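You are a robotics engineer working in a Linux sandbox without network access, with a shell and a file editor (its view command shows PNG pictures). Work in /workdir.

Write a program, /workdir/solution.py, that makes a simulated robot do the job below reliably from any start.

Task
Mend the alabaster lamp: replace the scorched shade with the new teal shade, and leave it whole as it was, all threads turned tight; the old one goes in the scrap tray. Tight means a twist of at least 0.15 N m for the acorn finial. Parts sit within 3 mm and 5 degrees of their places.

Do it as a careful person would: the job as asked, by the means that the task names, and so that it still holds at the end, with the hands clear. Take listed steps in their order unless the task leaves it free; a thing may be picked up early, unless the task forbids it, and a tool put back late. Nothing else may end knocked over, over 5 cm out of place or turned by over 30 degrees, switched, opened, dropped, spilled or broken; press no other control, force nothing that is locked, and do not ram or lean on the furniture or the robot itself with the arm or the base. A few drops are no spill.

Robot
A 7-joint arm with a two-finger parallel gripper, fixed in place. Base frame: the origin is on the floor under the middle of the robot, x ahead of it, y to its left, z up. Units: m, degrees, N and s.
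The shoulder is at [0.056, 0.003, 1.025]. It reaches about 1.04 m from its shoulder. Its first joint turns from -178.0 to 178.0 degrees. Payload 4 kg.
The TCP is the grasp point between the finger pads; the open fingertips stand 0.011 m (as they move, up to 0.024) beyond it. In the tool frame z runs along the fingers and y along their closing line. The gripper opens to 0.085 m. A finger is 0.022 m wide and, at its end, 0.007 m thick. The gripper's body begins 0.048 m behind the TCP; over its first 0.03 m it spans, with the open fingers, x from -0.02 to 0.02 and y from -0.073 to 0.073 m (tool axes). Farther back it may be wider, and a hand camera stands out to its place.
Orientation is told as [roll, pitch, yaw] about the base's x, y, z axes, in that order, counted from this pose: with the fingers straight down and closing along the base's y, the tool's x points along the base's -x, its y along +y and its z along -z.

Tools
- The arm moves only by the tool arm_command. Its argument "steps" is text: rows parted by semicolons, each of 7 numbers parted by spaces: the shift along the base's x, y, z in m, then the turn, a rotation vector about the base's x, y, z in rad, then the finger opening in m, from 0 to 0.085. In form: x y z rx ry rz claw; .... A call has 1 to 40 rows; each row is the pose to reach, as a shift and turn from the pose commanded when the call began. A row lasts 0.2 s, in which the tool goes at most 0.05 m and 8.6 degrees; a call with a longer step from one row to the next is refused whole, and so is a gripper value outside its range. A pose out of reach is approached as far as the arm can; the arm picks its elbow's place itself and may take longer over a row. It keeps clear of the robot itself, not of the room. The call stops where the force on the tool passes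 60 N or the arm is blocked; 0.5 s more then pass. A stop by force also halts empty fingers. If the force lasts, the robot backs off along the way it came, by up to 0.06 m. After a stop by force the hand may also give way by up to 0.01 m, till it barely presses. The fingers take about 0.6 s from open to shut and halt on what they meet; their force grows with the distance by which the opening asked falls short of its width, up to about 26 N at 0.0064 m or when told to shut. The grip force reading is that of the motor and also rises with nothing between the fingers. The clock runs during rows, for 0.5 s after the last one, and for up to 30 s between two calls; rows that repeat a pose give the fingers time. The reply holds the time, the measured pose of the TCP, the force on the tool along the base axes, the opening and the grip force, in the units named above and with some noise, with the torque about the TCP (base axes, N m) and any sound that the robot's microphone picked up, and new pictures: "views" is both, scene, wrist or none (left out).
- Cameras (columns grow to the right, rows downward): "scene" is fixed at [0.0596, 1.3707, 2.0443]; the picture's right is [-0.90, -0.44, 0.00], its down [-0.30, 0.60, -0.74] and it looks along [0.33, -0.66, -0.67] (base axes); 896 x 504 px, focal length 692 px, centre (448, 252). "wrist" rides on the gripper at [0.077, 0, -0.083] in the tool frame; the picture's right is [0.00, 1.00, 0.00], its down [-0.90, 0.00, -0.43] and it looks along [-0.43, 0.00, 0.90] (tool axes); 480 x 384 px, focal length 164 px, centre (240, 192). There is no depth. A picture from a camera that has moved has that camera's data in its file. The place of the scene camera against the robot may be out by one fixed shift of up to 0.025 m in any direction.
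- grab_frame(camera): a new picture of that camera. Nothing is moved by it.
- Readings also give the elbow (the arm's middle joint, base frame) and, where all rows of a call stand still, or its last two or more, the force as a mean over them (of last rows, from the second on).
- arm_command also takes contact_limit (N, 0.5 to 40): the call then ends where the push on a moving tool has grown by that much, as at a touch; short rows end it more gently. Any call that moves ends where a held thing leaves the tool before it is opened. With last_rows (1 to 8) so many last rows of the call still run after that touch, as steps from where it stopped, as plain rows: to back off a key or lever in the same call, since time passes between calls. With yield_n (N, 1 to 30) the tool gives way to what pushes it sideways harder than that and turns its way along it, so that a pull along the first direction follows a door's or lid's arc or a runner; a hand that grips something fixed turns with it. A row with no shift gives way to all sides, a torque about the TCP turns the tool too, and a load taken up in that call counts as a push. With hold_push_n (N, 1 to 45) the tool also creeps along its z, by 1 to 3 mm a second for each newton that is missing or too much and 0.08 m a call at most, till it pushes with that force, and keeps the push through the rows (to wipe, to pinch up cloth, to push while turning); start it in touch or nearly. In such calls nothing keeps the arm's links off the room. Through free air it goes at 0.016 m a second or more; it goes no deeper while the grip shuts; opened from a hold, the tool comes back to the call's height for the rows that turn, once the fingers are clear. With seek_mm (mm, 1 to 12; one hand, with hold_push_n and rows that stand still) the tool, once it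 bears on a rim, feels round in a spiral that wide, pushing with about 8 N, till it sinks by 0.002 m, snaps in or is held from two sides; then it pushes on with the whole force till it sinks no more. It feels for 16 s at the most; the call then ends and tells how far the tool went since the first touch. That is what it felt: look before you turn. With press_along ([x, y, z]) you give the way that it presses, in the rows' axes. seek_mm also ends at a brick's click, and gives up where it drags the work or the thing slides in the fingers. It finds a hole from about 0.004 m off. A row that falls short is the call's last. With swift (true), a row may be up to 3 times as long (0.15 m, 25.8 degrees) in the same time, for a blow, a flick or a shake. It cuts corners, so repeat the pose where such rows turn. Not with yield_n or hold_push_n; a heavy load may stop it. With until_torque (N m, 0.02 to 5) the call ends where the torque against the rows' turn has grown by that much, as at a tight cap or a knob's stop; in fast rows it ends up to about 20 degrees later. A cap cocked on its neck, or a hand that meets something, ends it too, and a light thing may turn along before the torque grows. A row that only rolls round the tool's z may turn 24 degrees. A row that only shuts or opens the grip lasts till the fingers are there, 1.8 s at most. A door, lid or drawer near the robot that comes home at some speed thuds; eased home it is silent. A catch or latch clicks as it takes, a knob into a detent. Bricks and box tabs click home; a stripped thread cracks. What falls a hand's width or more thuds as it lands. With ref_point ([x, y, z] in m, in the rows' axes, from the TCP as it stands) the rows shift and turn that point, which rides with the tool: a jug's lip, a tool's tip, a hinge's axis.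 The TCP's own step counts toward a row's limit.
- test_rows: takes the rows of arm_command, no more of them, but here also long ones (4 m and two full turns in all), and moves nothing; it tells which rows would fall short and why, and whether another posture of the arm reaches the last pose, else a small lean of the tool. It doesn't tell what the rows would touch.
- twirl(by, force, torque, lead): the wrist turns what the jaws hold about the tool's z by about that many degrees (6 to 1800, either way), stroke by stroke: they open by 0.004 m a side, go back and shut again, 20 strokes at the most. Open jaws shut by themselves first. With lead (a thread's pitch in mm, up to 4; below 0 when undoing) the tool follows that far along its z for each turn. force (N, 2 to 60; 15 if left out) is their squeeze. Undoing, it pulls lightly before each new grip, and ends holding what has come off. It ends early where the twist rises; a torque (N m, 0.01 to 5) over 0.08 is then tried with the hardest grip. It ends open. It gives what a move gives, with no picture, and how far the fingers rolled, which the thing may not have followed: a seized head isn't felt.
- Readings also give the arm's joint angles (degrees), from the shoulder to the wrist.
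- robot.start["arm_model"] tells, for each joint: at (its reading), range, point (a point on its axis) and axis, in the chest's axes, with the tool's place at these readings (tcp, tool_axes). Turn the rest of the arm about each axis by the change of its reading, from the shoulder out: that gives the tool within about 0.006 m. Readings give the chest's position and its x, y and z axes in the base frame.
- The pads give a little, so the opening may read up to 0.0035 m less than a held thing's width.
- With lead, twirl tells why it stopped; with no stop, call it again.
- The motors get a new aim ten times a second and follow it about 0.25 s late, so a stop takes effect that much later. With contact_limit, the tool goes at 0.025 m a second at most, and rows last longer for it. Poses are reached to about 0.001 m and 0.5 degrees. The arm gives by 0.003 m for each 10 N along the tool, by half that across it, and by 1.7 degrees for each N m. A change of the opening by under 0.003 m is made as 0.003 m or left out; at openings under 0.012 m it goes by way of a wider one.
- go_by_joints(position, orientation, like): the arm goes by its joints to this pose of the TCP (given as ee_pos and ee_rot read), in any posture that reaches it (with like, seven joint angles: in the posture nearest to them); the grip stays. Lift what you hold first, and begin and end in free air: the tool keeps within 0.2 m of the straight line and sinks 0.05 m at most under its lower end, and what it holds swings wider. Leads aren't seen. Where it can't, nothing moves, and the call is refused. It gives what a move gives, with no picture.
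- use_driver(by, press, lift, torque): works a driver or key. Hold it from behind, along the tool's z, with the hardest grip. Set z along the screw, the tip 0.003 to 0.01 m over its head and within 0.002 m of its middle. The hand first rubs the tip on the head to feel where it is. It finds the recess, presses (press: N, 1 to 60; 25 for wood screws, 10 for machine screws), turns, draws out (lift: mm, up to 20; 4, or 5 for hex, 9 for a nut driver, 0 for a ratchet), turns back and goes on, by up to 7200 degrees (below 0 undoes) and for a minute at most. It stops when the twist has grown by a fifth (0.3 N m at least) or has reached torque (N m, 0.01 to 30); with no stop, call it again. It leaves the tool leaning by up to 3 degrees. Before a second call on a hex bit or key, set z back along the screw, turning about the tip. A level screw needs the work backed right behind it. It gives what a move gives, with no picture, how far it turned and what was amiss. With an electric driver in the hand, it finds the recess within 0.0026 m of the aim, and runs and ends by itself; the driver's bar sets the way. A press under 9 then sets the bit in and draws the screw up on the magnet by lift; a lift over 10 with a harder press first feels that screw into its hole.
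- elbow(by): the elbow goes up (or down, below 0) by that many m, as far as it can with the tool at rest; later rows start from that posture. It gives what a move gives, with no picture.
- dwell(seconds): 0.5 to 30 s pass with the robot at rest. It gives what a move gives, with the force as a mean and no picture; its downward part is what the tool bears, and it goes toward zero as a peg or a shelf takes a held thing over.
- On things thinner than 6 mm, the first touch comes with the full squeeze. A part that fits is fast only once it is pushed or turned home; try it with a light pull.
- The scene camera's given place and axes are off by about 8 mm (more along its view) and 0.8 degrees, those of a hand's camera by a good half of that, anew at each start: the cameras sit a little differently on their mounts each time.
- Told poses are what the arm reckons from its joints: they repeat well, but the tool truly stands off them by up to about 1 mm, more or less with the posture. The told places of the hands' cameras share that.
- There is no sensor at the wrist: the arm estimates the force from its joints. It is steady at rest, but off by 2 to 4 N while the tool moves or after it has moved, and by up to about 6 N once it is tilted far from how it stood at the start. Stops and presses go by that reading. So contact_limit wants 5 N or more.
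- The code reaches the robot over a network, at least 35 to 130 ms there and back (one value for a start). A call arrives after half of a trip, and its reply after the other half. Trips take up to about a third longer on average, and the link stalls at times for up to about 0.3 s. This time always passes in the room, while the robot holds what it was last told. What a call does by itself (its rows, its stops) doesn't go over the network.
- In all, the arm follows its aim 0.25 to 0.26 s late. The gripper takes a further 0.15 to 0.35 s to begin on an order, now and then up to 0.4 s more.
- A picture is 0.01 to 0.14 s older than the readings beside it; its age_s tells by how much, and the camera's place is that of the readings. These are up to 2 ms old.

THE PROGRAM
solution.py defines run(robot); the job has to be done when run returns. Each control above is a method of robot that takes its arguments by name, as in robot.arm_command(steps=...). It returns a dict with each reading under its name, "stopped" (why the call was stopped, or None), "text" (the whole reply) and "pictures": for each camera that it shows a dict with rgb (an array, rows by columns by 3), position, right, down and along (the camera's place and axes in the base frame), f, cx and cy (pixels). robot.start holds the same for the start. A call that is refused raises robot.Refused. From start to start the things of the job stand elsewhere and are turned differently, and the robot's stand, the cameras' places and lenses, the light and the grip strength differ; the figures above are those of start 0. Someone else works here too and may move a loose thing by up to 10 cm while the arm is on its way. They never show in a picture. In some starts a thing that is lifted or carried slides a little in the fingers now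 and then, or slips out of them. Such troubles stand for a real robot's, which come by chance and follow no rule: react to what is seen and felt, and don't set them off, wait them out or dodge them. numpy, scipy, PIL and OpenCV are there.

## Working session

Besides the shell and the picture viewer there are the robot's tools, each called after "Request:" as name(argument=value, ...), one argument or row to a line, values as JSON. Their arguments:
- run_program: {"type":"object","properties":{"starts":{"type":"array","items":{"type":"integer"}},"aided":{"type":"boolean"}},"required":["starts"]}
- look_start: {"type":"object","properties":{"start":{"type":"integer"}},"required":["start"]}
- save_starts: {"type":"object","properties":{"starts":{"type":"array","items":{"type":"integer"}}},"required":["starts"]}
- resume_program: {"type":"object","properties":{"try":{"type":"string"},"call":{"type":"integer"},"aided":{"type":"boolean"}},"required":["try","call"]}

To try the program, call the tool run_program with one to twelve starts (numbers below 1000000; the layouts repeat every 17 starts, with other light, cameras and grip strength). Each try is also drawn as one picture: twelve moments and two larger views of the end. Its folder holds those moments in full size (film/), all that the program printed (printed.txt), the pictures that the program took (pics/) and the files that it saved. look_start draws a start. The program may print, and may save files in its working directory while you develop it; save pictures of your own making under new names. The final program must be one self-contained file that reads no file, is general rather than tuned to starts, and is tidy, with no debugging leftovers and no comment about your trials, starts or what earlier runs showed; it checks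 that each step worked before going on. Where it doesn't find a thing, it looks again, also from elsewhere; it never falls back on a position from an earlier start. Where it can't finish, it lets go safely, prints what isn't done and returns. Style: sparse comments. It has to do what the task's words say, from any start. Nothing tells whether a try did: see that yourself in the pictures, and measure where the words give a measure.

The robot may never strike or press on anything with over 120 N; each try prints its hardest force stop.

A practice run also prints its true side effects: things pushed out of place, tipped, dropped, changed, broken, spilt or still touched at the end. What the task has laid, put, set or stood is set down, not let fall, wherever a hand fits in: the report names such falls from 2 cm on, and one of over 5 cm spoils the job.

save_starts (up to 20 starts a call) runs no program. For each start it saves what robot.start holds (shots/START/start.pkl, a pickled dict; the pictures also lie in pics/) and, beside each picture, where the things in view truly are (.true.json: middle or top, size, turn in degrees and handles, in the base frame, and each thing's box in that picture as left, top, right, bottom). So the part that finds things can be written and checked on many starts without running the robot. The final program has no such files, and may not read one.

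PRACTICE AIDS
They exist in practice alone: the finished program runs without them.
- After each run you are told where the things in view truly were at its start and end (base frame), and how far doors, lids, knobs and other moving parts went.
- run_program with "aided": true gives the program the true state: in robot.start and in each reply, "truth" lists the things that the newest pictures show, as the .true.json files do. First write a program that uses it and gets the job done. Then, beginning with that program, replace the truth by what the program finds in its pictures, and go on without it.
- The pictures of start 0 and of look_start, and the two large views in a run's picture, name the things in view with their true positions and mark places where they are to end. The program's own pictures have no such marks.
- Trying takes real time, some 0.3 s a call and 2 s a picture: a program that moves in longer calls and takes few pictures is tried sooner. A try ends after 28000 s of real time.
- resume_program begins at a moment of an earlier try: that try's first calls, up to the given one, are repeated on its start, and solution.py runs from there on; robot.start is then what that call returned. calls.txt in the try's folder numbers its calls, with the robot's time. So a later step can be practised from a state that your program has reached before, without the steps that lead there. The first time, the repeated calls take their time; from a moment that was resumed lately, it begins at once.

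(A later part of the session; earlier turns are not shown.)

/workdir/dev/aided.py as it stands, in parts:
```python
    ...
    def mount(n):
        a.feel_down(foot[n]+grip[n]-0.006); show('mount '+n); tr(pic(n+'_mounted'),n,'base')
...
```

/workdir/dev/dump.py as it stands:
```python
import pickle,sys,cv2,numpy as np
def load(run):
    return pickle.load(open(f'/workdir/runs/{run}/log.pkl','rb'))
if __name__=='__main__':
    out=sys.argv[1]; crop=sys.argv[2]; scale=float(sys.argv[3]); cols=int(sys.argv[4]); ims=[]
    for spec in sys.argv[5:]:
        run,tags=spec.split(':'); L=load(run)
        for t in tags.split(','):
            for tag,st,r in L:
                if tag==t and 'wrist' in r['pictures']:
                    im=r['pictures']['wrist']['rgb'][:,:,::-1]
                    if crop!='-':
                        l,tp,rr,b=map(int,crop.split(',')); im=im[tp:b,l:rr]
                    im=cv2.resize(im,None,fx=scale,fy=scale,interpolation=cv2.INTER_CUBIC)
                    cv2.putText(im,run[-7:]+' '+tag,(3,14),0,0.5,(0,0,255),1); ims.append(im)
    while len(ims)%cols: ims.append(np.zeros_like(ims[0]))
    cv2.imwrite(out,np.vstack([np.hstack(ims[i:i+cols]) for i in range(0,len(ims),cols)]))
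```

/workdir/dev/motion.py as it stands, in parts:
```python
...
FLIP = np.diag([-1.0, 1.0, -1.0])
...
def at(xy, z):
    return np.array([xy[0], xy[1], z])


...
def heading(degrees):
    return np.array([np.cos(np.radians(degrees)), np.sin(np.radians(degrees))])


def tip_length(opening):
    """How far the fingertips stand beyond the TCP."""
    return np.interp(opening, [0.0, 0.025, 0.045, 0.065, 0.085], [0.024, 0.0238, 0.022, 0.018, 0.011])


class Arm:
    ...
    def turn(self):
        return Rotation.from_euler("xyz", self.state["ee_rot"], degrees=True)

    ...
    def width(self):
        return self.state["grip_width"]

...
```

Request:
run_program(
  starts=[10,6,27],
  aided=true,
)

```text
start 10: the program ran to its end; ended at 215 s after 152 calls; force stops 0; side effects: none; picture: runs/015_start10/film.png
truly, at the start (base frame, m): new teal shade middle [0.503, 0.443, 0.792], turned 155.0 degrees; diffuser disc middle [0.57, 0.15, 0.936], turned -90.0 degrees; copper rosette middle [0.57, 0.15, 0.947], turned -90.0 degrees; acorn finial middle [0.57, 0.15, 0.967], turned -90.0 degrees; scorched shade middle [0.57, 0.151, 0.878], turned -90.0 degrees; scrap tray top [0.55, -0.17, 0.743], turned -90.0 degrees; pygmy bulb middle [0.57, 0.15, 0.859], turned -90.0 degrees; alabaster lamp base middle [0.57, 0.15, 0.85], turned -90.0 degrees
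truly, at the end (base frame, m): new teal shade middle [0.521, 0.442, 0.792], turned 155.0 degrees; diffuser disc middle [0.57, 0.15, 0.936], turned -90.0 degrees; copper rosette middle [0.57, 0.15, 0.947], turned -90.0 degrees; acorn finial middle [0.57, 0.15, 0.967], turned -90.0 degrees; scorched shade middle [0.57, 0.151, 0.878], turned -90.0 degrees; scrap tray top [0.55, -0.17, 0.743], turned -90.0 degrees; alabaster lamp base middle [0.57, 0.15, 0.85], turned -90.0 degrees; leaflet middle [0.877, 0.348, 0.873], turned -79.0 degrees
0 w0.0036 z0.8340: [[0, 23, -44] t4 w3.6] [[-1, 24, -44] t3 w3.6] [[-1, 24, -43] t3 w3.6]
1 w0.0036 z0.8340: [[-1, 26, -43] t0 w3.6] [[-1, 26, -42] t0 w3.6] [[-1, 26, -42] t0 w3.6]
2 w0.0036 z0.8340: [[-1, 26, -42] t0 w3.6] [[-1, 26, -42] t0 w3.6] [[-1, 26, -42] t0 w3.6]
3 w0.0036 z0.8340: [[-1, 25, -42] t0 w3.6] [[-1, 25, -43] t0 w3.6] [[-1, 25, -42] t0 w3.6]
4 w0.0036 z0.8340: [[-1, 26, -41] t0 w3.6] [[-1, 25, -42] t0 w3.6] [[-1, 26, -41] t0 w3.6]
5 w0.0036 z0.8340: [[-1, 27, -42] t0 w3.6] [[-1, 27, -42] t0 w3.6] [[-1, 26, -42] t0 w3.6]
6 w0.0036 z0.8340: [[-1, 27, -41] t0 w3.6] [[-1, 26, -41] t0 w3.6] [[-1, 27, -42] t0 w3.6]
7 w0.0036 z0.8340: [[-1, 26, -42] t0 w3.6] [[0, 25, -42] t0 w3.6] [[-1, 25, -42] t0 w3.6]
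8 w0.0036 z0.8340: [[-1, 26, -41] t0 w3.6] [[-1, 26, -41] t0 w3.6] [[-1, 26, -41] t0 w3.6]
9 w0.0036 z0.8340: [[-1, 26, -42] t0 w3.6] [[0, 26, -42] t0 w3.6] [[-1, 26, -42] t0 w3.6]

start 6: the program ran to its end; ended at 204 s after 147 calls; force stops 0; side effects: none; picture: runs/015_start6/film.png
truly, at the start (base frame, m): new teal shade middle [0.476, 0.346, 0.792], turned -162.0 degrees; diffuser disc middle [0.57, 0.05, 0.936], turned -90.0 degrees; copper rosette middle [0.57, 0.05, 0.947], turned -90.0 degrees; acorn finial middle [0.57, 0.05, 0.967], turned -90.0 degrees; scorched shade middle [0.57, 0.051, 0.878], turned -90.0 degrees; scrap tray top [0.55, -0.27, 0.743], turned -90.0 degrees; pygmy bulb middle [0.57, 0.05, 0.859], turned -90.0 degrees; alabaster lamp base middle [0.57, 0.05, 0.85], turned -90.0 degrees
truly, at the end (base frame, m): new teal shade middle [0.472, 0.344, 0.792], turned -162.0 degrees; diffuser disc middle [0.57, 0.05, 0.936], turned -90.0 degrees; copper rosette middle [0.57, 0.05, 0.947], turned -90.0 degrees; acorn finial middle [0.57, 0.05, 0.967], turned -90.0 degrees; scorched shade middle [0.57, 0.051, 0.878], turned -90.0 degrees; scrap tray top [0.55, -0.27, 0.743], turned -90.0 degrees; pygmy bulb middle [0.57, 0.05, 0.859], turned -90.0 degrees; alabaster lamp base middle [0.57, 0.05, 0.85], turned -90.0 degrees
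0 w0.0035 z0.8340: [[24, 8, -42] t0 w3.5] [[25, 7, -42] t0 w3.5] [[24, 8, -42] t0 w3.5]
1 w0.0035 z0.8340: [[25, 8, -41] t0 w3.5] [[25, 8, -42] t0 w3.3] [[25, 8, -42] t0 w3.3]
2 w0.0035 z0.8340: [[24, 7, -42] t0 w3.5] [[24, 8, -42] t0 w3.5] [[24, 7, -43] t0 w3.5]
3 w0.0033 z0.8340: [[24, 8, -41] t0 w3.3] [[25, 7, -42] t0 w3.3] [[22, 7, -42] t4 w3.3]
4 w0.0035 z0.8340: [[25, 8, -42] t0 w3.5] [[25, 8, -42] t0 w3.5] [[24, 8, -42] t0 w3.5]
5 w0.0035 z0.8340: [[21, 7, -129] t0 w0.0] STOP at 0.9212 stopped in row 7: the held thing left th None
6 w0.0035 z0.8340: [[25, 8, -42] t0 w3.5] [[25, 8, -42] t0 w3.5] [[25, 8, -42] t0 w3.5]
7 w0.0035 z0.8340: [[24, 8, -42] t0 w3.5] [[24, 8, -42] t0 w3.5] [[24, 8, -41] t0 w3.5]
8 w0.0035 z0.8340: [[25, 8, -42] t0 w3.5] [[25, 8, -41] t0 w3.5] [[25, 8, -42] t0 w3.5]
9 w0.0035 z0.8340: [[25, 8, -42] t0 w3.3] [[25, 7, -42] t0 w3.3] [[24, 7, -41] t0 w3.3]

start 27: the program ran to its end; ended at 219 s after 152 calls; force stops 0; side effects: none; picture: runs/015_start27/film.png
truly, at the start (base frame, m): new teal shade middle [0.503, 0.443, 0.792], turned 155.0 degrees; diffuser disc middle [0.57, 0.15, 0.936], turned -90.0 degrees; copper rosette middle [0.57, 0.15, 0.947], turned -90.0 degrees; acorn finial middle [0.57, 0.15, 0.967], turned -90.0 degrees; scorched shade middle [0.57, 0.151, 0.878], turned -90.0 degrees; scrap tray top [0.55, -0.17, 0.743], turned -90.0 degrees; pygmy bulb middle [0.57, 0.15, 0.859], turned -90.0 degrees; alabaster lamp base middle [0.57, 0.15, 0.85], turned -90.0 degrees
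truly, at the end (base frame, m): new teal shade middle [0.522, 0.445, 0.792], turned 155.0 degrees; diffuser disc middle [0.57, 0.15, 0.936], turned -90.0 degrees; copper rosette middle [0.57, 0.15, 0.947], turned -90.0 degrees; acorn finial middle [0.57, 0.15, 0.967], turned -90.0 degrees; scorched shade middle [0.57, 0.151, 0.878], turned -90.0 degrees; scrap tray top [0.55, -0.17, 0.743], turned -90.0 degrees; alabaster lamp base middle [0.57, 0.15, 0.85], turned -90.0 degrees; leaflet middle [0.877, 0.348, 0.873], turned -79.0 degrees
0 w0.0035 z0.8340: [[-1, 26, -42] t0 w3.5] [[-1, 27, -42] t0 w3.5] [[-1, 26, -43] t0 w3.5]
1 w0.0035 z0.8340: [[-1, 26, -42] t0 w3.5] [[0, 26, -42] t0 w3.5] [[-1, 26, -42] t0 w3.5]
2 w0.0035 z0.8340: [[-1, 26, -41] t0 w3.5] [[-1, 26, -42] t0 w3.5] [[-1, 26, -42] t0 w3.5]
3 w0.0035 z0.8340: [[-1, 26, -42] t0 w3.5] [[-1, 25, -42] t0 w3.5] [[-1, 26, -42] t0 w3.5]
4 w0.0035 z0.8340: [[-1, 26, -42] t0 w3.5] [[-1, 26, -42] t0 w3.5] [[-1, 26, -42] t0 w3.5]
5 w0.0035 z0.8340: [[-1, 26, -42] t0 w3.5] [[-1, 26, -42] t0 w3.5] [[-1, 26, -42] t0 w3.5]
6 w0.0035 z0.8340: [[0, 25, -41] t0 w3.2] [[0, 26, -41] t0 w3.2] [[-1, 25, -41] t0 w3.2]
7 w0.0035 z0.8340: [[-1, 26, -42] t0 w3.5] [[0, 26, -42] t0 w3.5] [[-1, 26, -42] t0 w3.5]
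8 w0.0035 z0.8340: [[-1, 25, -41] t0 w3.5] [[-1, 25, -42] t0 w3.5] [[-1, 26, -42] t0 w3.5]
9 w0.0035 z0.8340: [[0, 26, -41] t0 w3.5] [[-1, 25, -41] t0 w3.5] [[-1, 26, -42] t0 w3.5]
```

```bash
cd /workdir; python3 dev/dump.py /tmp/a.png - 1.2 3 012_start6:survey,touch 012_start2:survey 012_start15:survey 012_start10:survey,teal_pre; python3 - <<'E'
import json,glob,numpy as np
for s in range(17):
    d={}
    for f in glob.glob(f'shots/{s}/pics/*.true.json'):
        j=json.load(open(f)); j=j if isinstance(j,list) else j.get('things',j)
        for t in j: d[t['name']]=t
    L=d['acorn finial']['centre']; T=d['new teal shade']['centre']
    print(s,L[:2],round(np.hypot(L[0]-.056,L[1]),3),T[:2],round(np.hypot(T[0]-.056,T[1]),3),end=' | ' if s%2==0 else '\n')
E
```

```text
0 [0.62, 0.2] 0.598 [0.655, 0.508] 0.785 | 1 [0.57, 0.2] 0.552 [0.515, 0.488] 0.67
2 [0.67, 0.15] 0.632 [0.735, 0.466] 0.824 | 3 [0.62, 0.0] 0.564 [0.623, 0.249] 0.619
4 [0.67, 0.2] 0.646 [0.637, 0.495] 0.763 | 5 [0.57, 0.05] 0.516 [0.627, 0.257] 0.626
6 [0.57, 0.05] 0.516 [0.476, 0.346] 0.544 | 7 [0.67, 0.0] 0.614 [0.629, 0.245] 0.623
8 [0.62, 0.15] 0.584 [0.559, 0.483] 0.697 | 9 [0.52, 0.15] 0.488 [0.531, 0.414] 0.63
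10 [0.57, 0.15] 0.535 [0.503, 0.443] 0.629 | 11 [0.57, 0.05] 0.516 [0.61, 0.438] 0.706
12 [0.57, 0.05] 0.516 [0.549, 0.412] 0.642 | 13 [0.67, 0.15] 0.632 [0.692, 0.408] 0.756
14 [0.57, 0.15] 0.535 [0.574, 0.445] 0.683 | 15 [0.72, 0.05] 0.666 [0.634, 0.387] 0.696
16 [0.57, 0.05] 0.516 [0.586, 0.328] 0.623 | 
```

View /tmp/a.png

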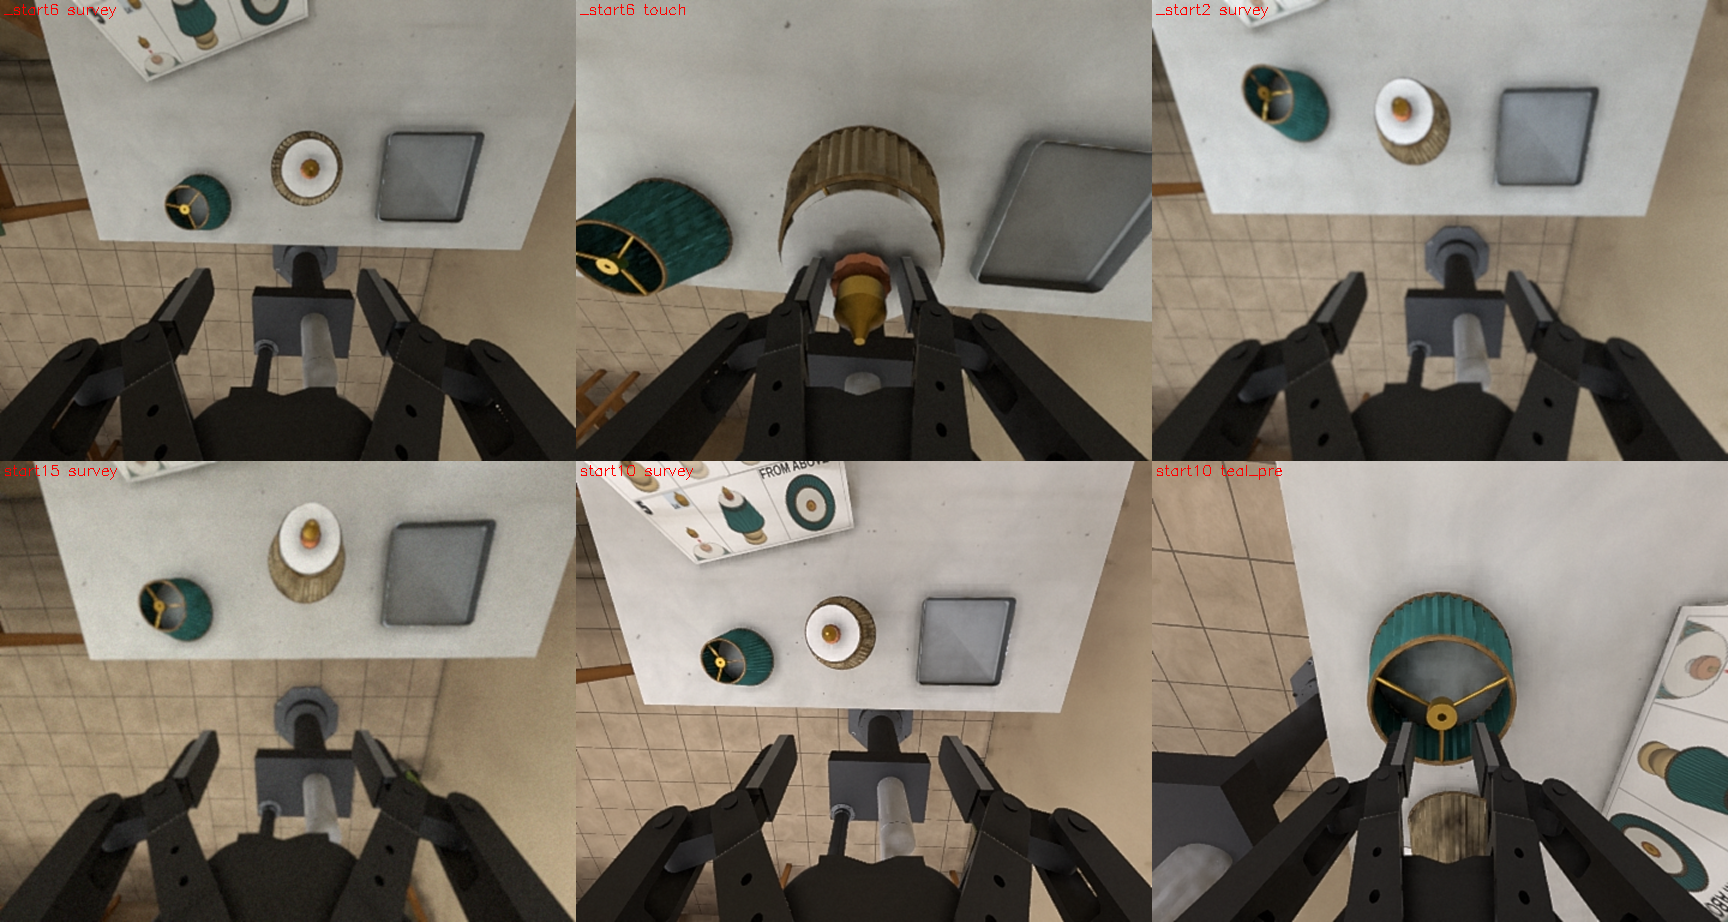

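```bash
cd /workdir; python3 - <<'E'
import sys; sys.path.insert(0,'dev')
from dump import load
import numpy as np
L=load('012_start6')
tag,st,r=L[3]
print([k for k in r]); print({k:v for k,v in r['pictures']['wrist'].items() if k!='rgb'}); print(r['text'][:600])
for run in ['012_start6','012_start2','012_start15','012_start10']:
    out=[]
    for tag,st,r in load(run)[::6]:
        if 'wrist' not in r['pictures']: continue
        im=r['pictures']['wrist']['rgb'][:200].reshape(-1,3).astype(float)+1
        ch=np.log(im[:,[0,2]]/im[:,[1]]); ok=(np.abs(ch).max(1)<0.15)&(im.mean(1)>120)
        out.append(f"{np.median(ch[ok,0]):.2f},{np.median(ch[ok,1]):.2f}@{np.median(im[ok,1]):.0f}")
    print(run,' '.join(out))
E
python3 dev/dump.py /tmp/a.png 160,110,320,290 2.2 5 012_start15:finial_held,finial_parked,rosette_held,rosette_parked,disc_parked,disc_table 012_start2:disc_hover,disc_on,rosette_hover,rosette_on,finial_hover,tight,teal_on,finial_table
```

```text
['stopped', 'text', 'taken', 'truth', 'pictures']
{'position': array([0.5626, 0.1265, 1.1124]), 'right': array([ 0.9947,  0.103 , -0.0053]), 'down': array([ 0.0952, -0.897 ,  0.4317]), 'along': array([ 0.0397, -0.4299, -0.902 ]), 'f': 163.9, 'cx': 240.0, 'cy': 192.0, 'age_s': 0.051}
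taken
012_start6 0.01,-0.06@155 0.01,-0.05@158 0.02,-0.06@157 0.01,-0.06@138 0.01,-0.06@147 0.02,-0.06@154 0.01,-0.05@167 0.01,-0.05@163 0.01,-0.05@176 0.01,-0.05@147
012_start2 -0.01,-0.01@183 -0.01,-0.01@165 -0.01,-0.02@164 -0.01,-0.02@172 -0.01,-0.02@177 -0.01,-0.02@171 -0.01,-0.01@185 -0.01,-0.01@170 -0.01,-0.02@162 -0.01,-0.02@171 -0.01,-0.02@175
012_start15 0.02,-0.06@178 0.02,-0.06@171 0.02,-0.07@166 0.02,-0.07@156 0.02,-0.07@156 0.02,-0.07@155 0.01,-0.06@186 0.02,-0.06@171 0.01,-0.06@168 0.01,-0.05@162
012_start10 0.04,-0.03@183 0.04,-0.03@165 0.04,-0.04@188 0.04,-0.04@173 0.04,-0.04@184 0.04,-0.04@171 0.03,-0.03@186 0.04,-0.04@188 0.03,-0.03@189 0.02,0.00@136
```

View /tmp/a.png

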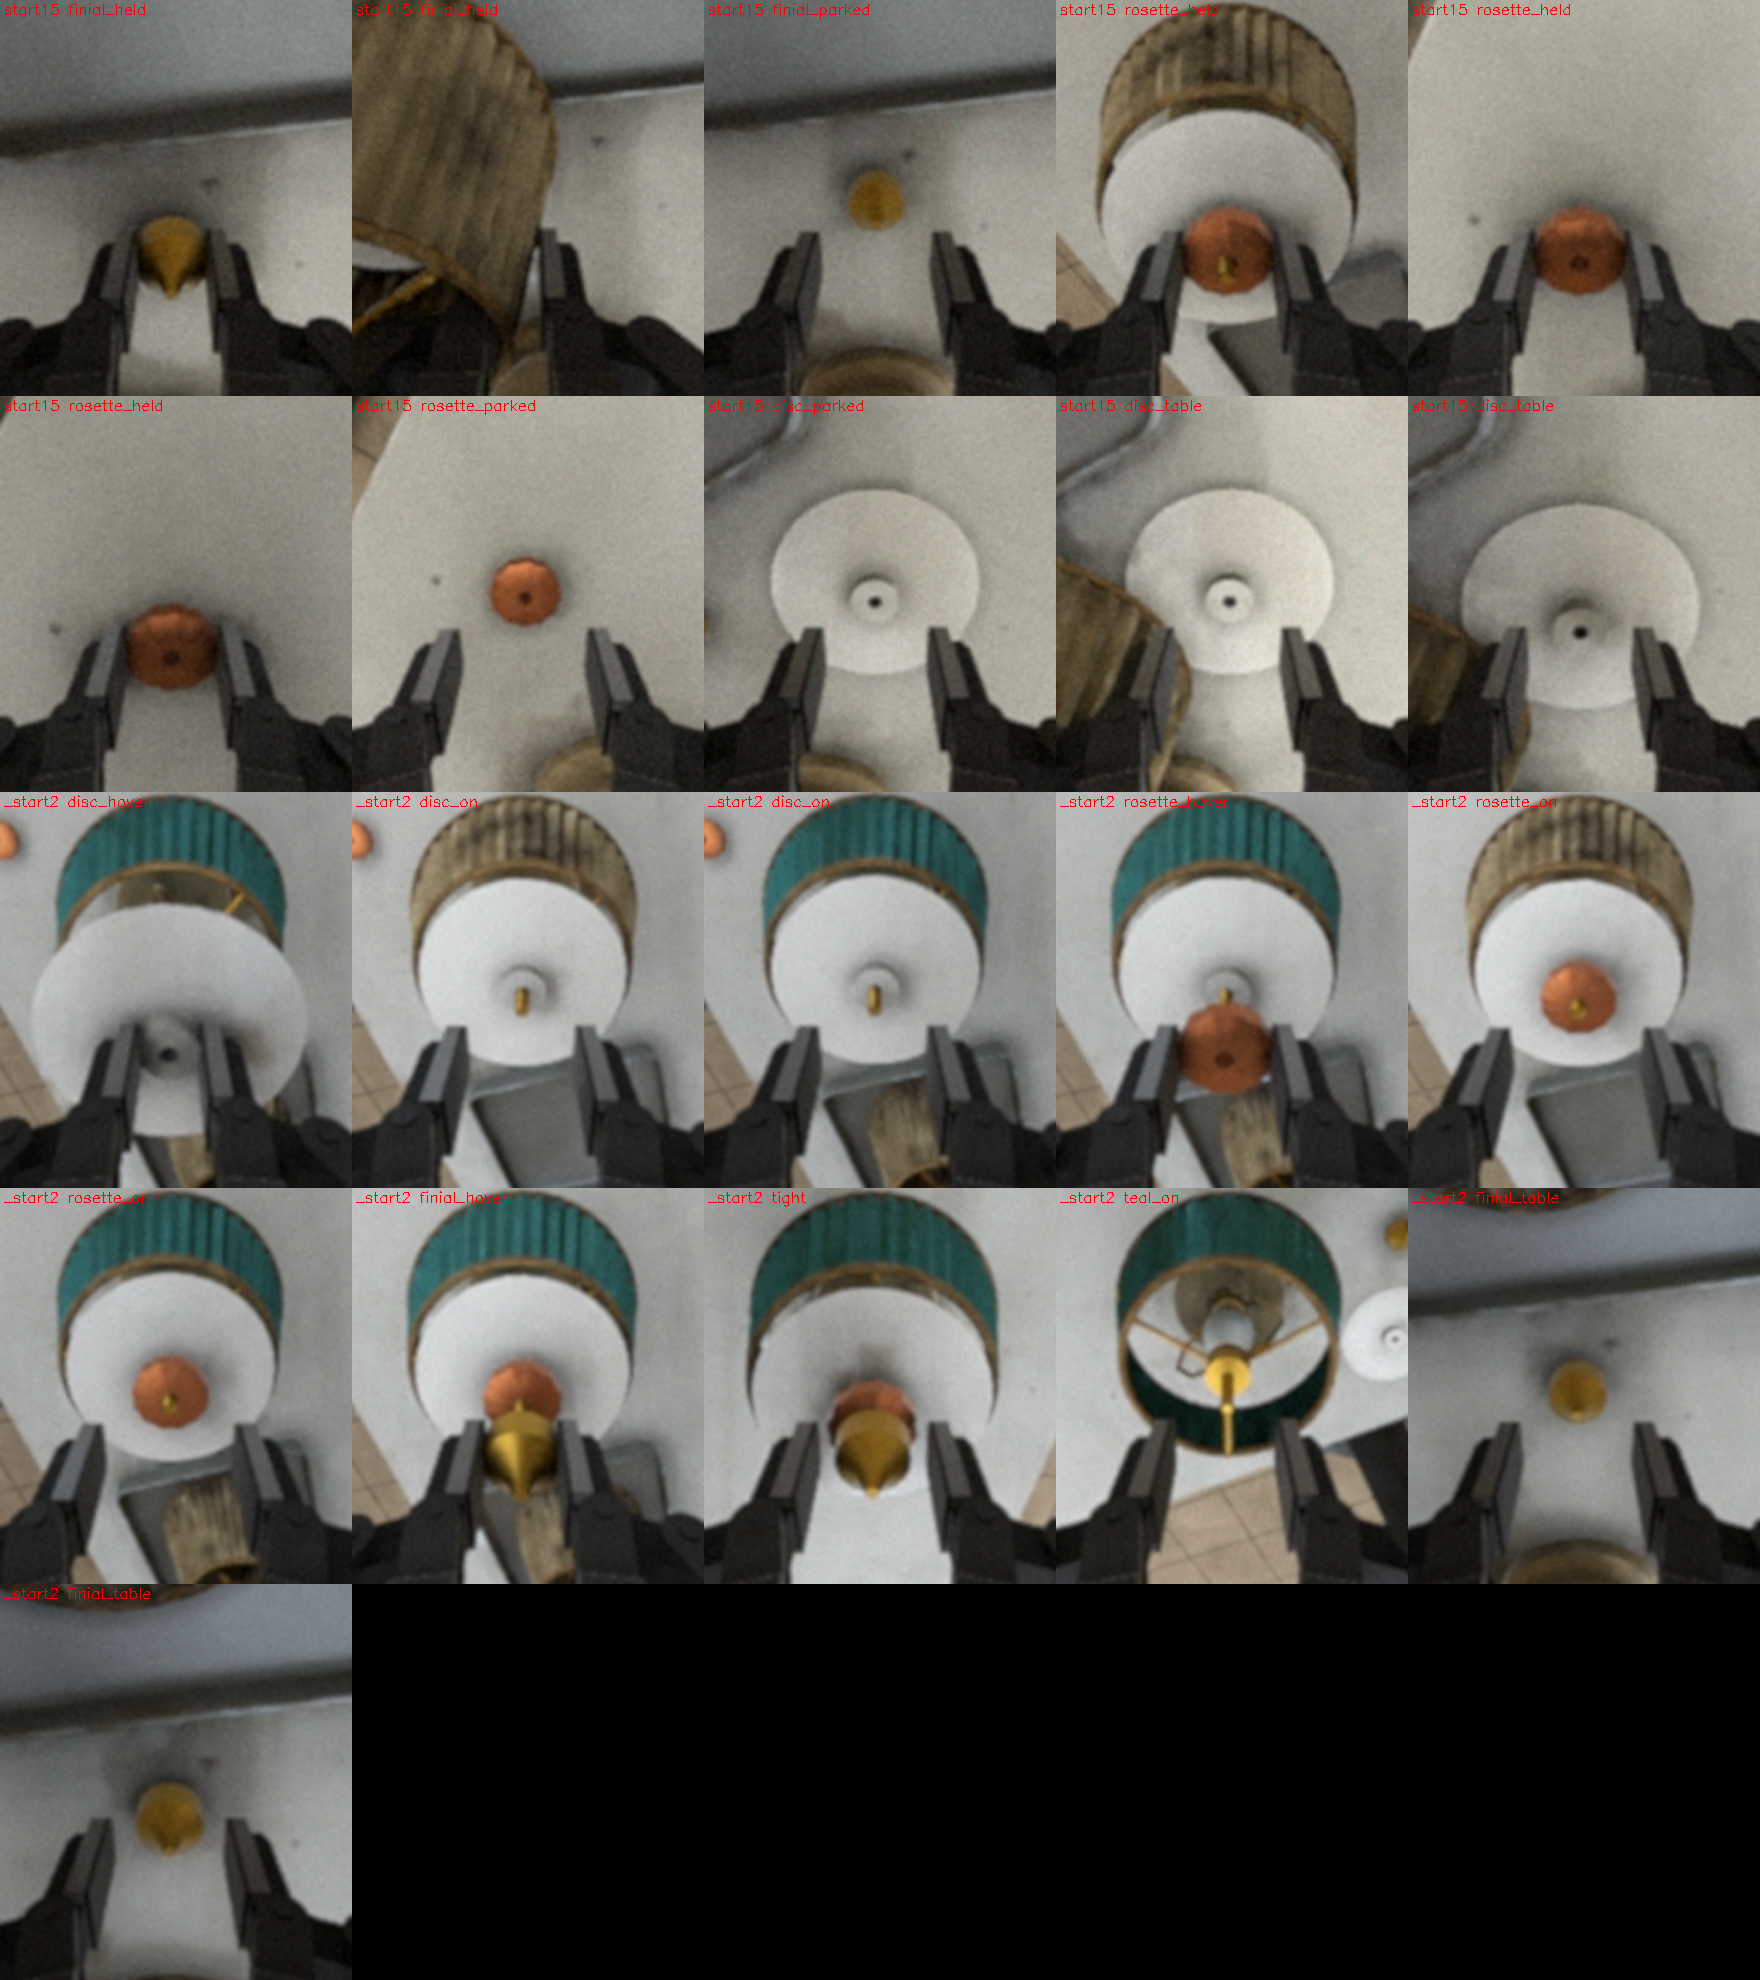

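```bash
cd /workdir; cat > dev/vision.py <<'E'


def ramp(x, low, high):
    return np.clip((x - low) / (high - low), 0.0, 1.0).astype(np.float32)


def sample(image, pixels):
    flat = pixels.reshape(-1, 2).astype(np.float32)
    count = len(flat)
    flat = np.vstack([flat, np.zeros((-count % 1024, 2), np.float32)]).reshape(-1, 1024, 2)
    values = cv2.remap(image, flat, None, cv2.INTER_LINEAR, borderMode=cv2.BORDER_REPLICATE)
    return values.reshape(-1, *image.shape[2:])[:count].reshape(pixels.shape[:-1] + image.shape[2:])


def grid(centre, reach, step):
    line = np.arange(-np.ceil(reach / step), np.ceil(reach / step) + 1) * step
    return np.stack(np.meshgrid(line, line, indexing="ij"), -1).reshape(-1, 2) + np.asarray(centre)[:2]


class View:
    """A white-balanced picture of the hand's camera. A ray is told by its run per unit of fall."""

    def __init__(self, picture, arm, balance, mount):
        self.rgb = (picture["rgb"] * balance).astype(np.float32)
        self.f, self.centre = picture["f"], np.array([picture["cx"], picture["cy"]]) - 0.5
        self.told_eye = np.array(picture["position"])
        self.told_axes = np.array([picture[k] for k in ("right", "down", "along")])
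        self.tcp, self.tool = arm.position, arm.turn.as_matrix() @ FLIP
        self.opening = arm.width
        self.maps = {}
        self.correct(mount)

    def correct(self, mount):
        self.eye = self.told_eye + mount[:3] @ self.told_axes
        self.axes = Rotation.from_rotvec(mount[3:]).as_matrix() @ self.told_axes

    def project(self, rays):
        local = rays @ self.axes.T
        return self.f * local[..., :2] / np.maximum(local[..., 2:], 1e-6) + self.centre

    def pixel(self, points):
        return self.project(points - self.eye)

    def rays(self, pixels):
        flat = (pixels - self.centre) / self.f
        return flat @ self.axes[:2] + self.axes[2]

    def colour(self, name):
        """How well each pixel fits that colour, 0 to 1."""
        if not self.maps:
            r, g, b = np.moveaxis(np.log(cv2.GaussianBlur(self.rgb, (0, 0), 0.6) + 6), 2, 0)
            grey = ramp(np.maximum(abs(r - b), abs(r - g)), 0.2, 0.1)
            level = np.percentile(g[(grey > 0.5)], 75)
            self.maps = {
                "light": g - level,
                "bare": grey * ramp(g - level, -0.75, -0.5),
                "warm": ramp(r - b, 0.12, 0.3),
                "teal": ramp(g - r, 0.1, 0.3),
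                "brass": ramp(r - b, 0.6, 1.0) * ramp(r - g, 0.5, 0.38),
                "copper": ramp(r - b, 0.4, 0.7) * ramp(r - g, 0.33, 0.45),
            }
            self.maps["metal"] = ramp(r - b, 0.3, 0.8)
            self.maps["white"] = 3 * np.clip(self.maps["light"], -1, 1) - self.maps["warm"]
            self.maps["dark"] = -np.clip(self.maps["light"], -2, 1)
        return self.maps[name]

    def clear(self):
        """The pixels that the gripper doesn't cover."""
        if "clear" not in self.maps:
            self.colour("light")
            mask = np.ones(self.rgb.shape[:2], np.float32)
            inner, tip = self.opening / 2 - 0.001, tip_length(self.opening) + 0.001
            solids = [[(x, y, z) for x in (-0.04, 0.036) for y in (-0.09, 0.09) for z in (-0.085, -0.075)]
                      + [(x, y, -0.04) for x in (-0.03, 0.021) for y in (-0.09, 0.09)]]
            for side in (-1, 1):
                for section in ([(inner, tip), (inner + 0.012, tip), (inner, -0.04), (inner + 0.034, -0.04)],
                                [(inner, tip - 0.03), (inner + 0.036, tip - 0.03), (inner - 0.005, -0.05), (0.09, -0.05)]):
                    solids.append([(x, side * y, z) for x in (-0.012, 0.012) for y, z in section])
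            for corners in solids:
                pixels = np.clip(self.pixel(self.tcp + np.array(corners) @ self.tool.T), -3000, 3000)
                cv2.fillConvexPoly(mask, cv2.convexHull(np.round(pixels).astype(np.int32)), 0.0)
            mask[:2] = mask[-2:] = mask[:, :2] = mask[:, -2:] = 0
            self.maps["clear"] = mask
        return self.maps["clear"]


def support(eye, rings, ways):
    """For a round thing seen from eye (in its own frame): the outline's rays in each of these directions."""
    fall = np.maximum(eye[..., None, 2] - rings[:, 1], 1e-3)
    centres = -eye[..., None, :2] / fall[..., None]
    radii = rings[:, 0] / fall
    reach = centres @ ways.T + radii[..., None]
    ring = np.argmax(reach, -2)
    rays = np.take_along_axis(centres, ring[..., None], -2) + np.take_along_axis(radii, ring, -1)[..., None] * ways
    return np.concatenate([rays, -np.ones(rays.shape[:-1] + (1,))], -1)


def tilt_matrix(pose):
    return Rotation.from_rotvec([pose[3], pose[4], 0.0]).as_matrix()


class Edge:
    """The outline of coaxial rings (radius, height), with a colour inside that differs from the outside."""

    def __init__(self, rings, colour, count=36, gap=1.5):
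        self.rings, self.colour, self.gap = np.array(rings, float), colour, gap
        self.ways = heading(np.arange(count) * 360.0 / count).T

    def trace(self, view, feet, tilt=np.eye(3)):
        """Pixels on the outline, and unit steps outward."""
        rays = support((view.eye - feet) @ tilt, self.rings, self.ways)
        pixels = view.project(rays @ tilt.T)
        out = view.project((rays + 1e-3 * np.c_[self.ways, np.zeros(len(self.ways))]) @ tilt.T) - pixels
        scale = np.linalg.norm(out, axis=-1, keepdims=True) + 1e-9
        return pixels, out / scale, scale[..., 0] * 1e3

    def contrast(self, view, feet, slack=0.0, tilt=np.eye(3)):
        pixels, out, _ = self.trace(view, feet, tilt)
        inner, outer = pixels - self.gap * out, pixels + (self.gap + slack) * out
        seen = sample(view.clear(), inner) * sample(view.clear(), outer)
        colour = view.colour(self.colour)
        step = np.clip(sample(colour, inner) - sample(colour, outer), -0.5, 1.0)
        return (seen * step).sum(-1) / np.maximum(seen.sum(-1), 0.35 * len(self.ways))

    def measure(self, view, pose, window):
        """The nearest matching edges in the picture: pixels, directions, weights."""
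        pixels, out, scale = self.trace(view, pose[:3], tilt_matrix(pose))
        offsets = np.arange(-window - 0.75, window + 0.76, 0.25)
        places = pixels[:, None] + offsets[:, None] * out[:, None]
        values = sample(view.rgb, places) @ CHANNELS[self.colour]
        steps = values[:, :-6] - values[:, 6:]
        best = np.argmax(steps * np.exp(-0.3 * (offsets[3:-3] / window) ** 2), 1)
        rows, middle = np.arange(len(best)), np.clip(best, 2, steps.shape[1] - 3)
        before, peak, after = (steps[rows, middle + k] for k in (-2, 0, 2))
        shift = np.clip(0.25 * (before - after) / np.minimum(before - 2 * peak + after, -1e-6), -0.5, 0.5)
        found = pixels + (offsets[middle + 3] + shift)[:, None] * out
        good = (best == middle) & (peak > 5) & (sample(view.clear(), places).min(1) > 0.5)
        return found[good], self.ways[good], (scale * np.sqrt(np.clip(peak, 0, 40) / 40))[good]

    def misfit(self, view, pose, marks):
        pixels, ways, weights = marks
        tilt = tilt_matrix(pose)
        rays = view.rays(pixels) @ tilt
        model = support((view.eye - pose[:3]) @ tilt, self.rings, ways)
        return weights * ((rays[:, :2] / -rays[:, 2:] - model[:, :2]) * ways).sum(1)


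CHANNELS = {name: np.array(weights, np.float32) for name, weights in {
    "white": (0.0, 0.5, 0.5), "dark": (-0.33, -0.33, -0.33), "warm": (1.0, 0.0, -1.2), "teal": (-1.0, 0.6, 0.0),
    "brass": (0.7, 0.0, -1.0), "copper": (0.7, 0.0, -1.0), "metal": (0.7, 0.0, -1.0)}.items()}


def refine(view, edges, pose, free=(0, 1), windows=(3.0, 1.5)):
    """Fits the free parts of a pose (foot x y z, tilt about x y); gives it with the share of outline that agrees."""
    pose, free = np.r_[pose, np.zeros(5 - len(pose))], list(free)
    begin = pose.copy()
    for window in windows:
        marks = [edge.measure(view, pose, window) for edge in edges]

        def misfit(values):
            pose[free] = values
            return np.concatenate([edge.misfit(view, pose, m) for edge, m in zip(edges, marks)] + [(pose - begin)[free] * 20])

        fit = least_squares(misfit, pose[free], loss="cauchy", f_scale=0.3, x_scale=np.array([1, 1, 1, 15, 15])[free] * 1e-3)
        agree = np.sum(abs(misfit(fit.x)[:-len(free)]) < 0.5)
    return pose, agree / sum(len(edge.ways) for edge in edges)
E
cat > dev/vlib.py <<'E'
import sys,pickle; sys.path.insert(0,'/workdir/dev')
exec(open('/workdir/dev/motion.py').read()); exec(open('/workdir/dev/vision.py').read())
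from dump import load
class FakeArm:
    def __init__(s,st): s.position=np.array(st['ee_pos']); s.turn=Rotation.from_euler('xyz',st['ee_rot'],degrees=True); s.width=st['grip_width']
def bal(rgb):
    im=rgb[:200].reshape(-1,3).astype(float)+1; ch=np.log(im[:,[0,2]]/im[:,[1]]); ok=(np.abs(ch).max(1)<0.2)&(im.mean(1)>110)
    m=np.median(im[ok],0); return m[1]/m
def views(run,mount=np.zeros(6)):
    L=[(t,s,r) for t,s,r in load(run) if 'wrist' in r['pictures']]
    b=bal(L[0][2]['pictures']['wrist']['rgb'])
    return [(t,View(r['pictures']['wrist'],FakeArm(s),b,mount),{x['name']:x for x in r.get('truth',[])}) for t,s,r in L]
def draw(v,items=(),crop=(160,110,320,290),scale=3,label='',mask=True):
    im=np.clip(v.rgb[:,:,::-1],0,255).astype(np.uint8).copy()
    l,t,r,b=crop; im=cv2.resize(im[t:b,l:r],None,fx=scale,fy=scale,interpolation=cv2.INTER_CUBIC)
    if mask:
        m=cv2.resize((v.clear()<0.5).astype(np.uint8)[t:b,l:r],(im.shape[1],im.shape[0]),interpolation=0); cv2.drawContours(im,cv2.findContours(m,cv2.RETR_LIST,cv2.CHAIN_APPROX_NONE)[0],-1,(255,0,255),1)
    for pts,col in items:
        for p in np.reshape(pts,(-1,2)):
            q=((p+0.5-[l,t])*scale-0.5); cv2.circle(im,(int(round(np.clip(q[0],-999,9999))),int(round(np.clip(q[1],-999,9999)))),1,col,-1)
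    cv2.putText(im,label,(3,14),0,0.5,(0,0,255),1); return im
def mont(ims,cols,out='/tmp/a.png'):
    ims=list(ims)
    while len(ims)%cols: ims.append(np.zeros_like(ims[0]))
    cv2.imwrite(out,np.vstack([np.hstack(ims[i:i+cols]) for i in range(0,len(ims),cols)]))
E
cat > dev/t1.py <<'E'
from vlib import *
PLATE=Edge([(0.049,0),(0.049,0.003)],'white',72)
TOP=Edge([(0.0155,0.012),(0.0155,0.020),(0.013,0.036),(0.001,0.052)],'metal')
SKIRT=Edge([(0.084,-0.104),(0.054,0.0)],'warm',72)
ims=[]; mounts={}
for run in ['012_start6','012_start2','012_start15','012_start10']:
    V=views(run); cal=[v for t,v,T in V if t=='cal']; L=np.array(V[1][2]['acorn finial']['centre'][:2])
    poses=[]
    for v in cal:
        g=grid(L,0.012,0.001); feet=np.c_[g,np.full(len(g),0.93)]
        sc=TOP.contrast(v,feet)+PLATE.contrast(v,feet); p,q=refine(v,[PLATE,TOP],feet[np.argmax(sc)],free=(0,1,2),windows=(4,2,1.5)); poses.append(p)
    print(run,[np.round((p[:3]-at(L,0.93))*1000,1).tolist() for p in poses])
    for edges in ([PLATE],[TOP],[PLATE,TOP]):
        for v in cal: v.correct(np.zeros(6))
        marks=[[e.measure(v,p,1.5) for e in edges] for v,p in zip(cal,poses)]
        def res(x):
            out=[]
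            for v,m in zip(cal,marks):
                v.correct(x[:6]); pose=np.r_[x[6:8],0.93,0,0]
                for k,(e,mm) in enumerate(zip(edges,m)): out.append(e.misfit(v,pose,mm)+x[8+k])
            return np.concatenate(out+[x[:3]/0.005*0.5,x[3:6]/0.008*0.5,x[8:]*2])
        f=least_squares(res,np.r_[np.zeros(6),L,0,0],loss='cauchy',f_scale=0.3,x_scale=[1e-3]*3+[5e-3]*3+[1e-3]*2+[.3,.3]); r=res(f.x)
        v=cal[-1]; print('  ',np.round(f.x[:3]*1000,1),np.round(np.degrees(f.x[3:6]),2),np.round((f.x[6:8]-L)*1000,2),np.round(f.x[8:],2),'mad',np.median(abs(r)).round(3),len(r),'eye in tool',np.round((v.eye-v.tcp)@v.tool*1000,1))
    mounts[run]=f.x[:6]
    for v,m in list(zip(cal,marks))[::2]:
        pose=np.r_[f.x[6:8],0.93]
        ims.append(draw(v,[(e.trace(v,pose)[0],(0,255,0)) for e in (PLATE,TOP,SKIRT)]+[(mm[0],(0,0,255)) for mm in m],crop=(170,110,310,250),scale=4))
pickle.dump(mounts,open('/workdir/dev/mounts.pkl','wb'))
mont([ims[i] for i in (0,2,5,6,8,11)],3)
E
cd dev; python3 t1.py
```

```text
012_start6 [[3.1, 2.4, 5.8], [-1.6, 3.3, 6.1], [-1.2, 3.1, 5.6], [1.7, -1.5, 5.2], [2.7, 2.5, 5.2]]
   [ 0.8 -1.   5.8] [ 0.29 -0.18 -0.04] [0.34 0.73] [-0.08  0.  ] mad 0.152 337 eye in tool [ 75.6  -0.2 -77. ]
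   [0.6 3.  9.9] [-0.94 -0.33 -0.05] [0.44 0.74] [0.04 0.  ] mad 0.279 188 eye in tool [ 70.3  -0.4 -75. ]
   [ 1.  -0.5  5. ] [ 0.16 -0.12  0.  ] [0.34 0.75] [-0.23 -0.34] mad 0.214 517 eye in tool [ 75.5   0.  -77.9]
012_start2 [[-1.4, 1.6, 2.6], [-2.1, -2.6, 2.9], [-1.6, -2.8, 2.2], [2.3, 1.1, 2.0], [-1.7, 1.2, 1.7]]
   [ 1.  -3.   1.6] [ 0.2  -0.46 -0.06] [ 0.35 -0.91] [-0.04  0.  ] mad 0.174 322 eye in tool [ 79.2   1.7 -80. ]
   [-0.9  1.1  4.6] [-0.98 -1.19 -0.02] [ 0.6  -0.96] [0.22 0.  ] mad 0.258 188 eye in tool [ 74.3  -0.2 -79. ]
   [ 0.9 -2.3  0.7] [ 0.05 -0.5  -0.05] [ 0.36 -0.9 ] [-0.19  0.01] mad 0.221 502 eye in tool [ 79.    1.6 -81.1]
012_start15 [[-2.5, 1.2, -2.1], [-1.3, -2.7, -1.4], [-1.6, -2.4, -1.7], [0.9, 3.5, -2.3], [-3.6, 1.5, -2.7]]
   [ 2.1 -3.3 -2.7] [ 0.4   0.2  -0.06] [-0.16  0.26] [0.01 0.  ] mad 0.215 332 eye in tool [ 81.1   1.3 -83.7]
   [1.7 1.1 2. ] [-0.78  0.08 -0.02] [-0.1   0.09] [0.38 0.  ] mad 0.305 188 eye in tool [ 75.2   0.9 -81.4]
   [ 2.4 -2.3 -3.6] [ 0.16  0.29 -0.12] [-0.17  0.29] [-0.13 -0.03] mad 0.27 512 eye in tool [ 80.6   1.6 -84.9]
012_start10 [[-1.0, -2.9, 6.1], [3.1, -0.7, 6.4], [3.0, -0.5, 5.8], [-2.5, 1.0, 5.5], [-0.6, -2.6, 5.3]]
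   [-2.1 -2.2  3.4] [-0.53  0.14  0.01] [0.28 0.14] [-0.19  0.  ] mad 0.139 336 eye in tool [ 78.1  -2.  -78.9]
   [-2.3  3.2  9.8] [-2.32 -0.03 -0.03] [0.39 0.21] [0.13 0.  ] mad 0.266 187 eye in tool [ 70.4  -2.2 -75.5]
   [-1.9 -1.7  3.5] [-0.67  0.19  0.02] [0.29 0.16] [-0.14 -0.3 ] mad 0.186 515 eye in tool [ 77.6  -1.8 -79. ]
```

View /tmp/a.png

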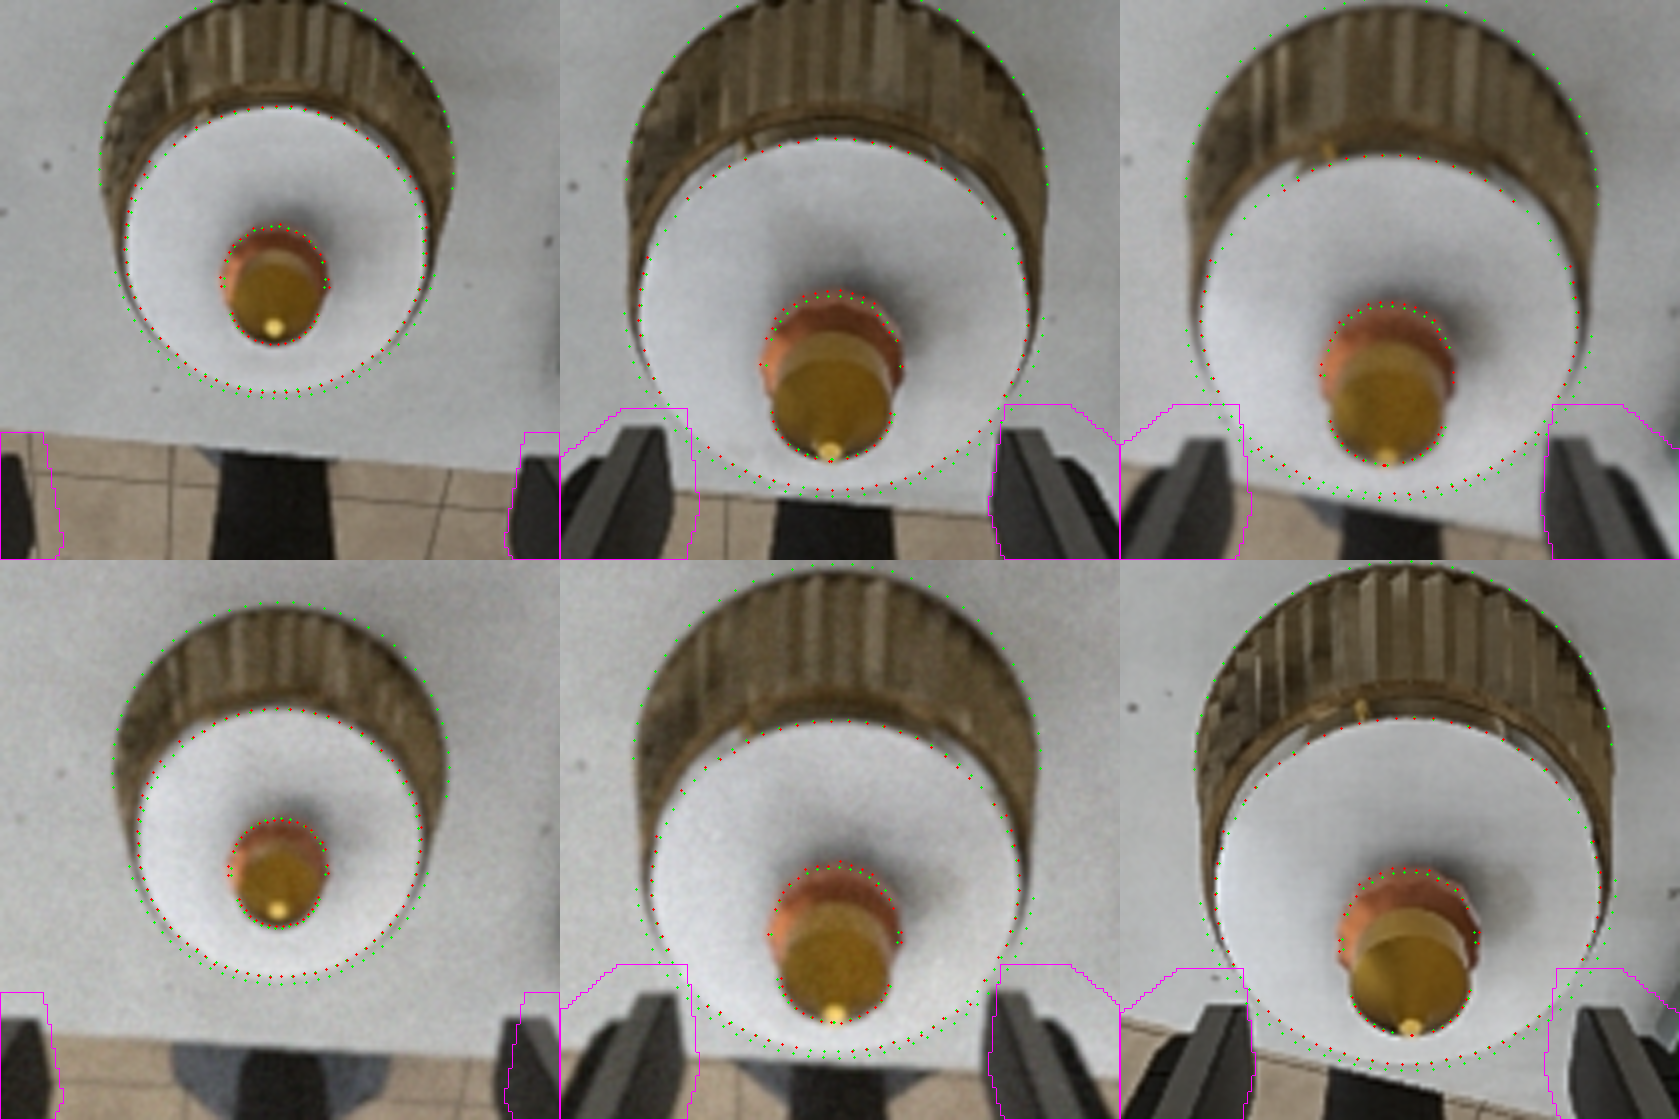

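```bash
cd /workdir; python3 dev/dump.py /tmp/a.png 205,185,275,260 5 5 012_start10:touch,finial_off,finial_held,rosette_at,rosette_held,disc_at,disc_held
```

```text
(no output)
```

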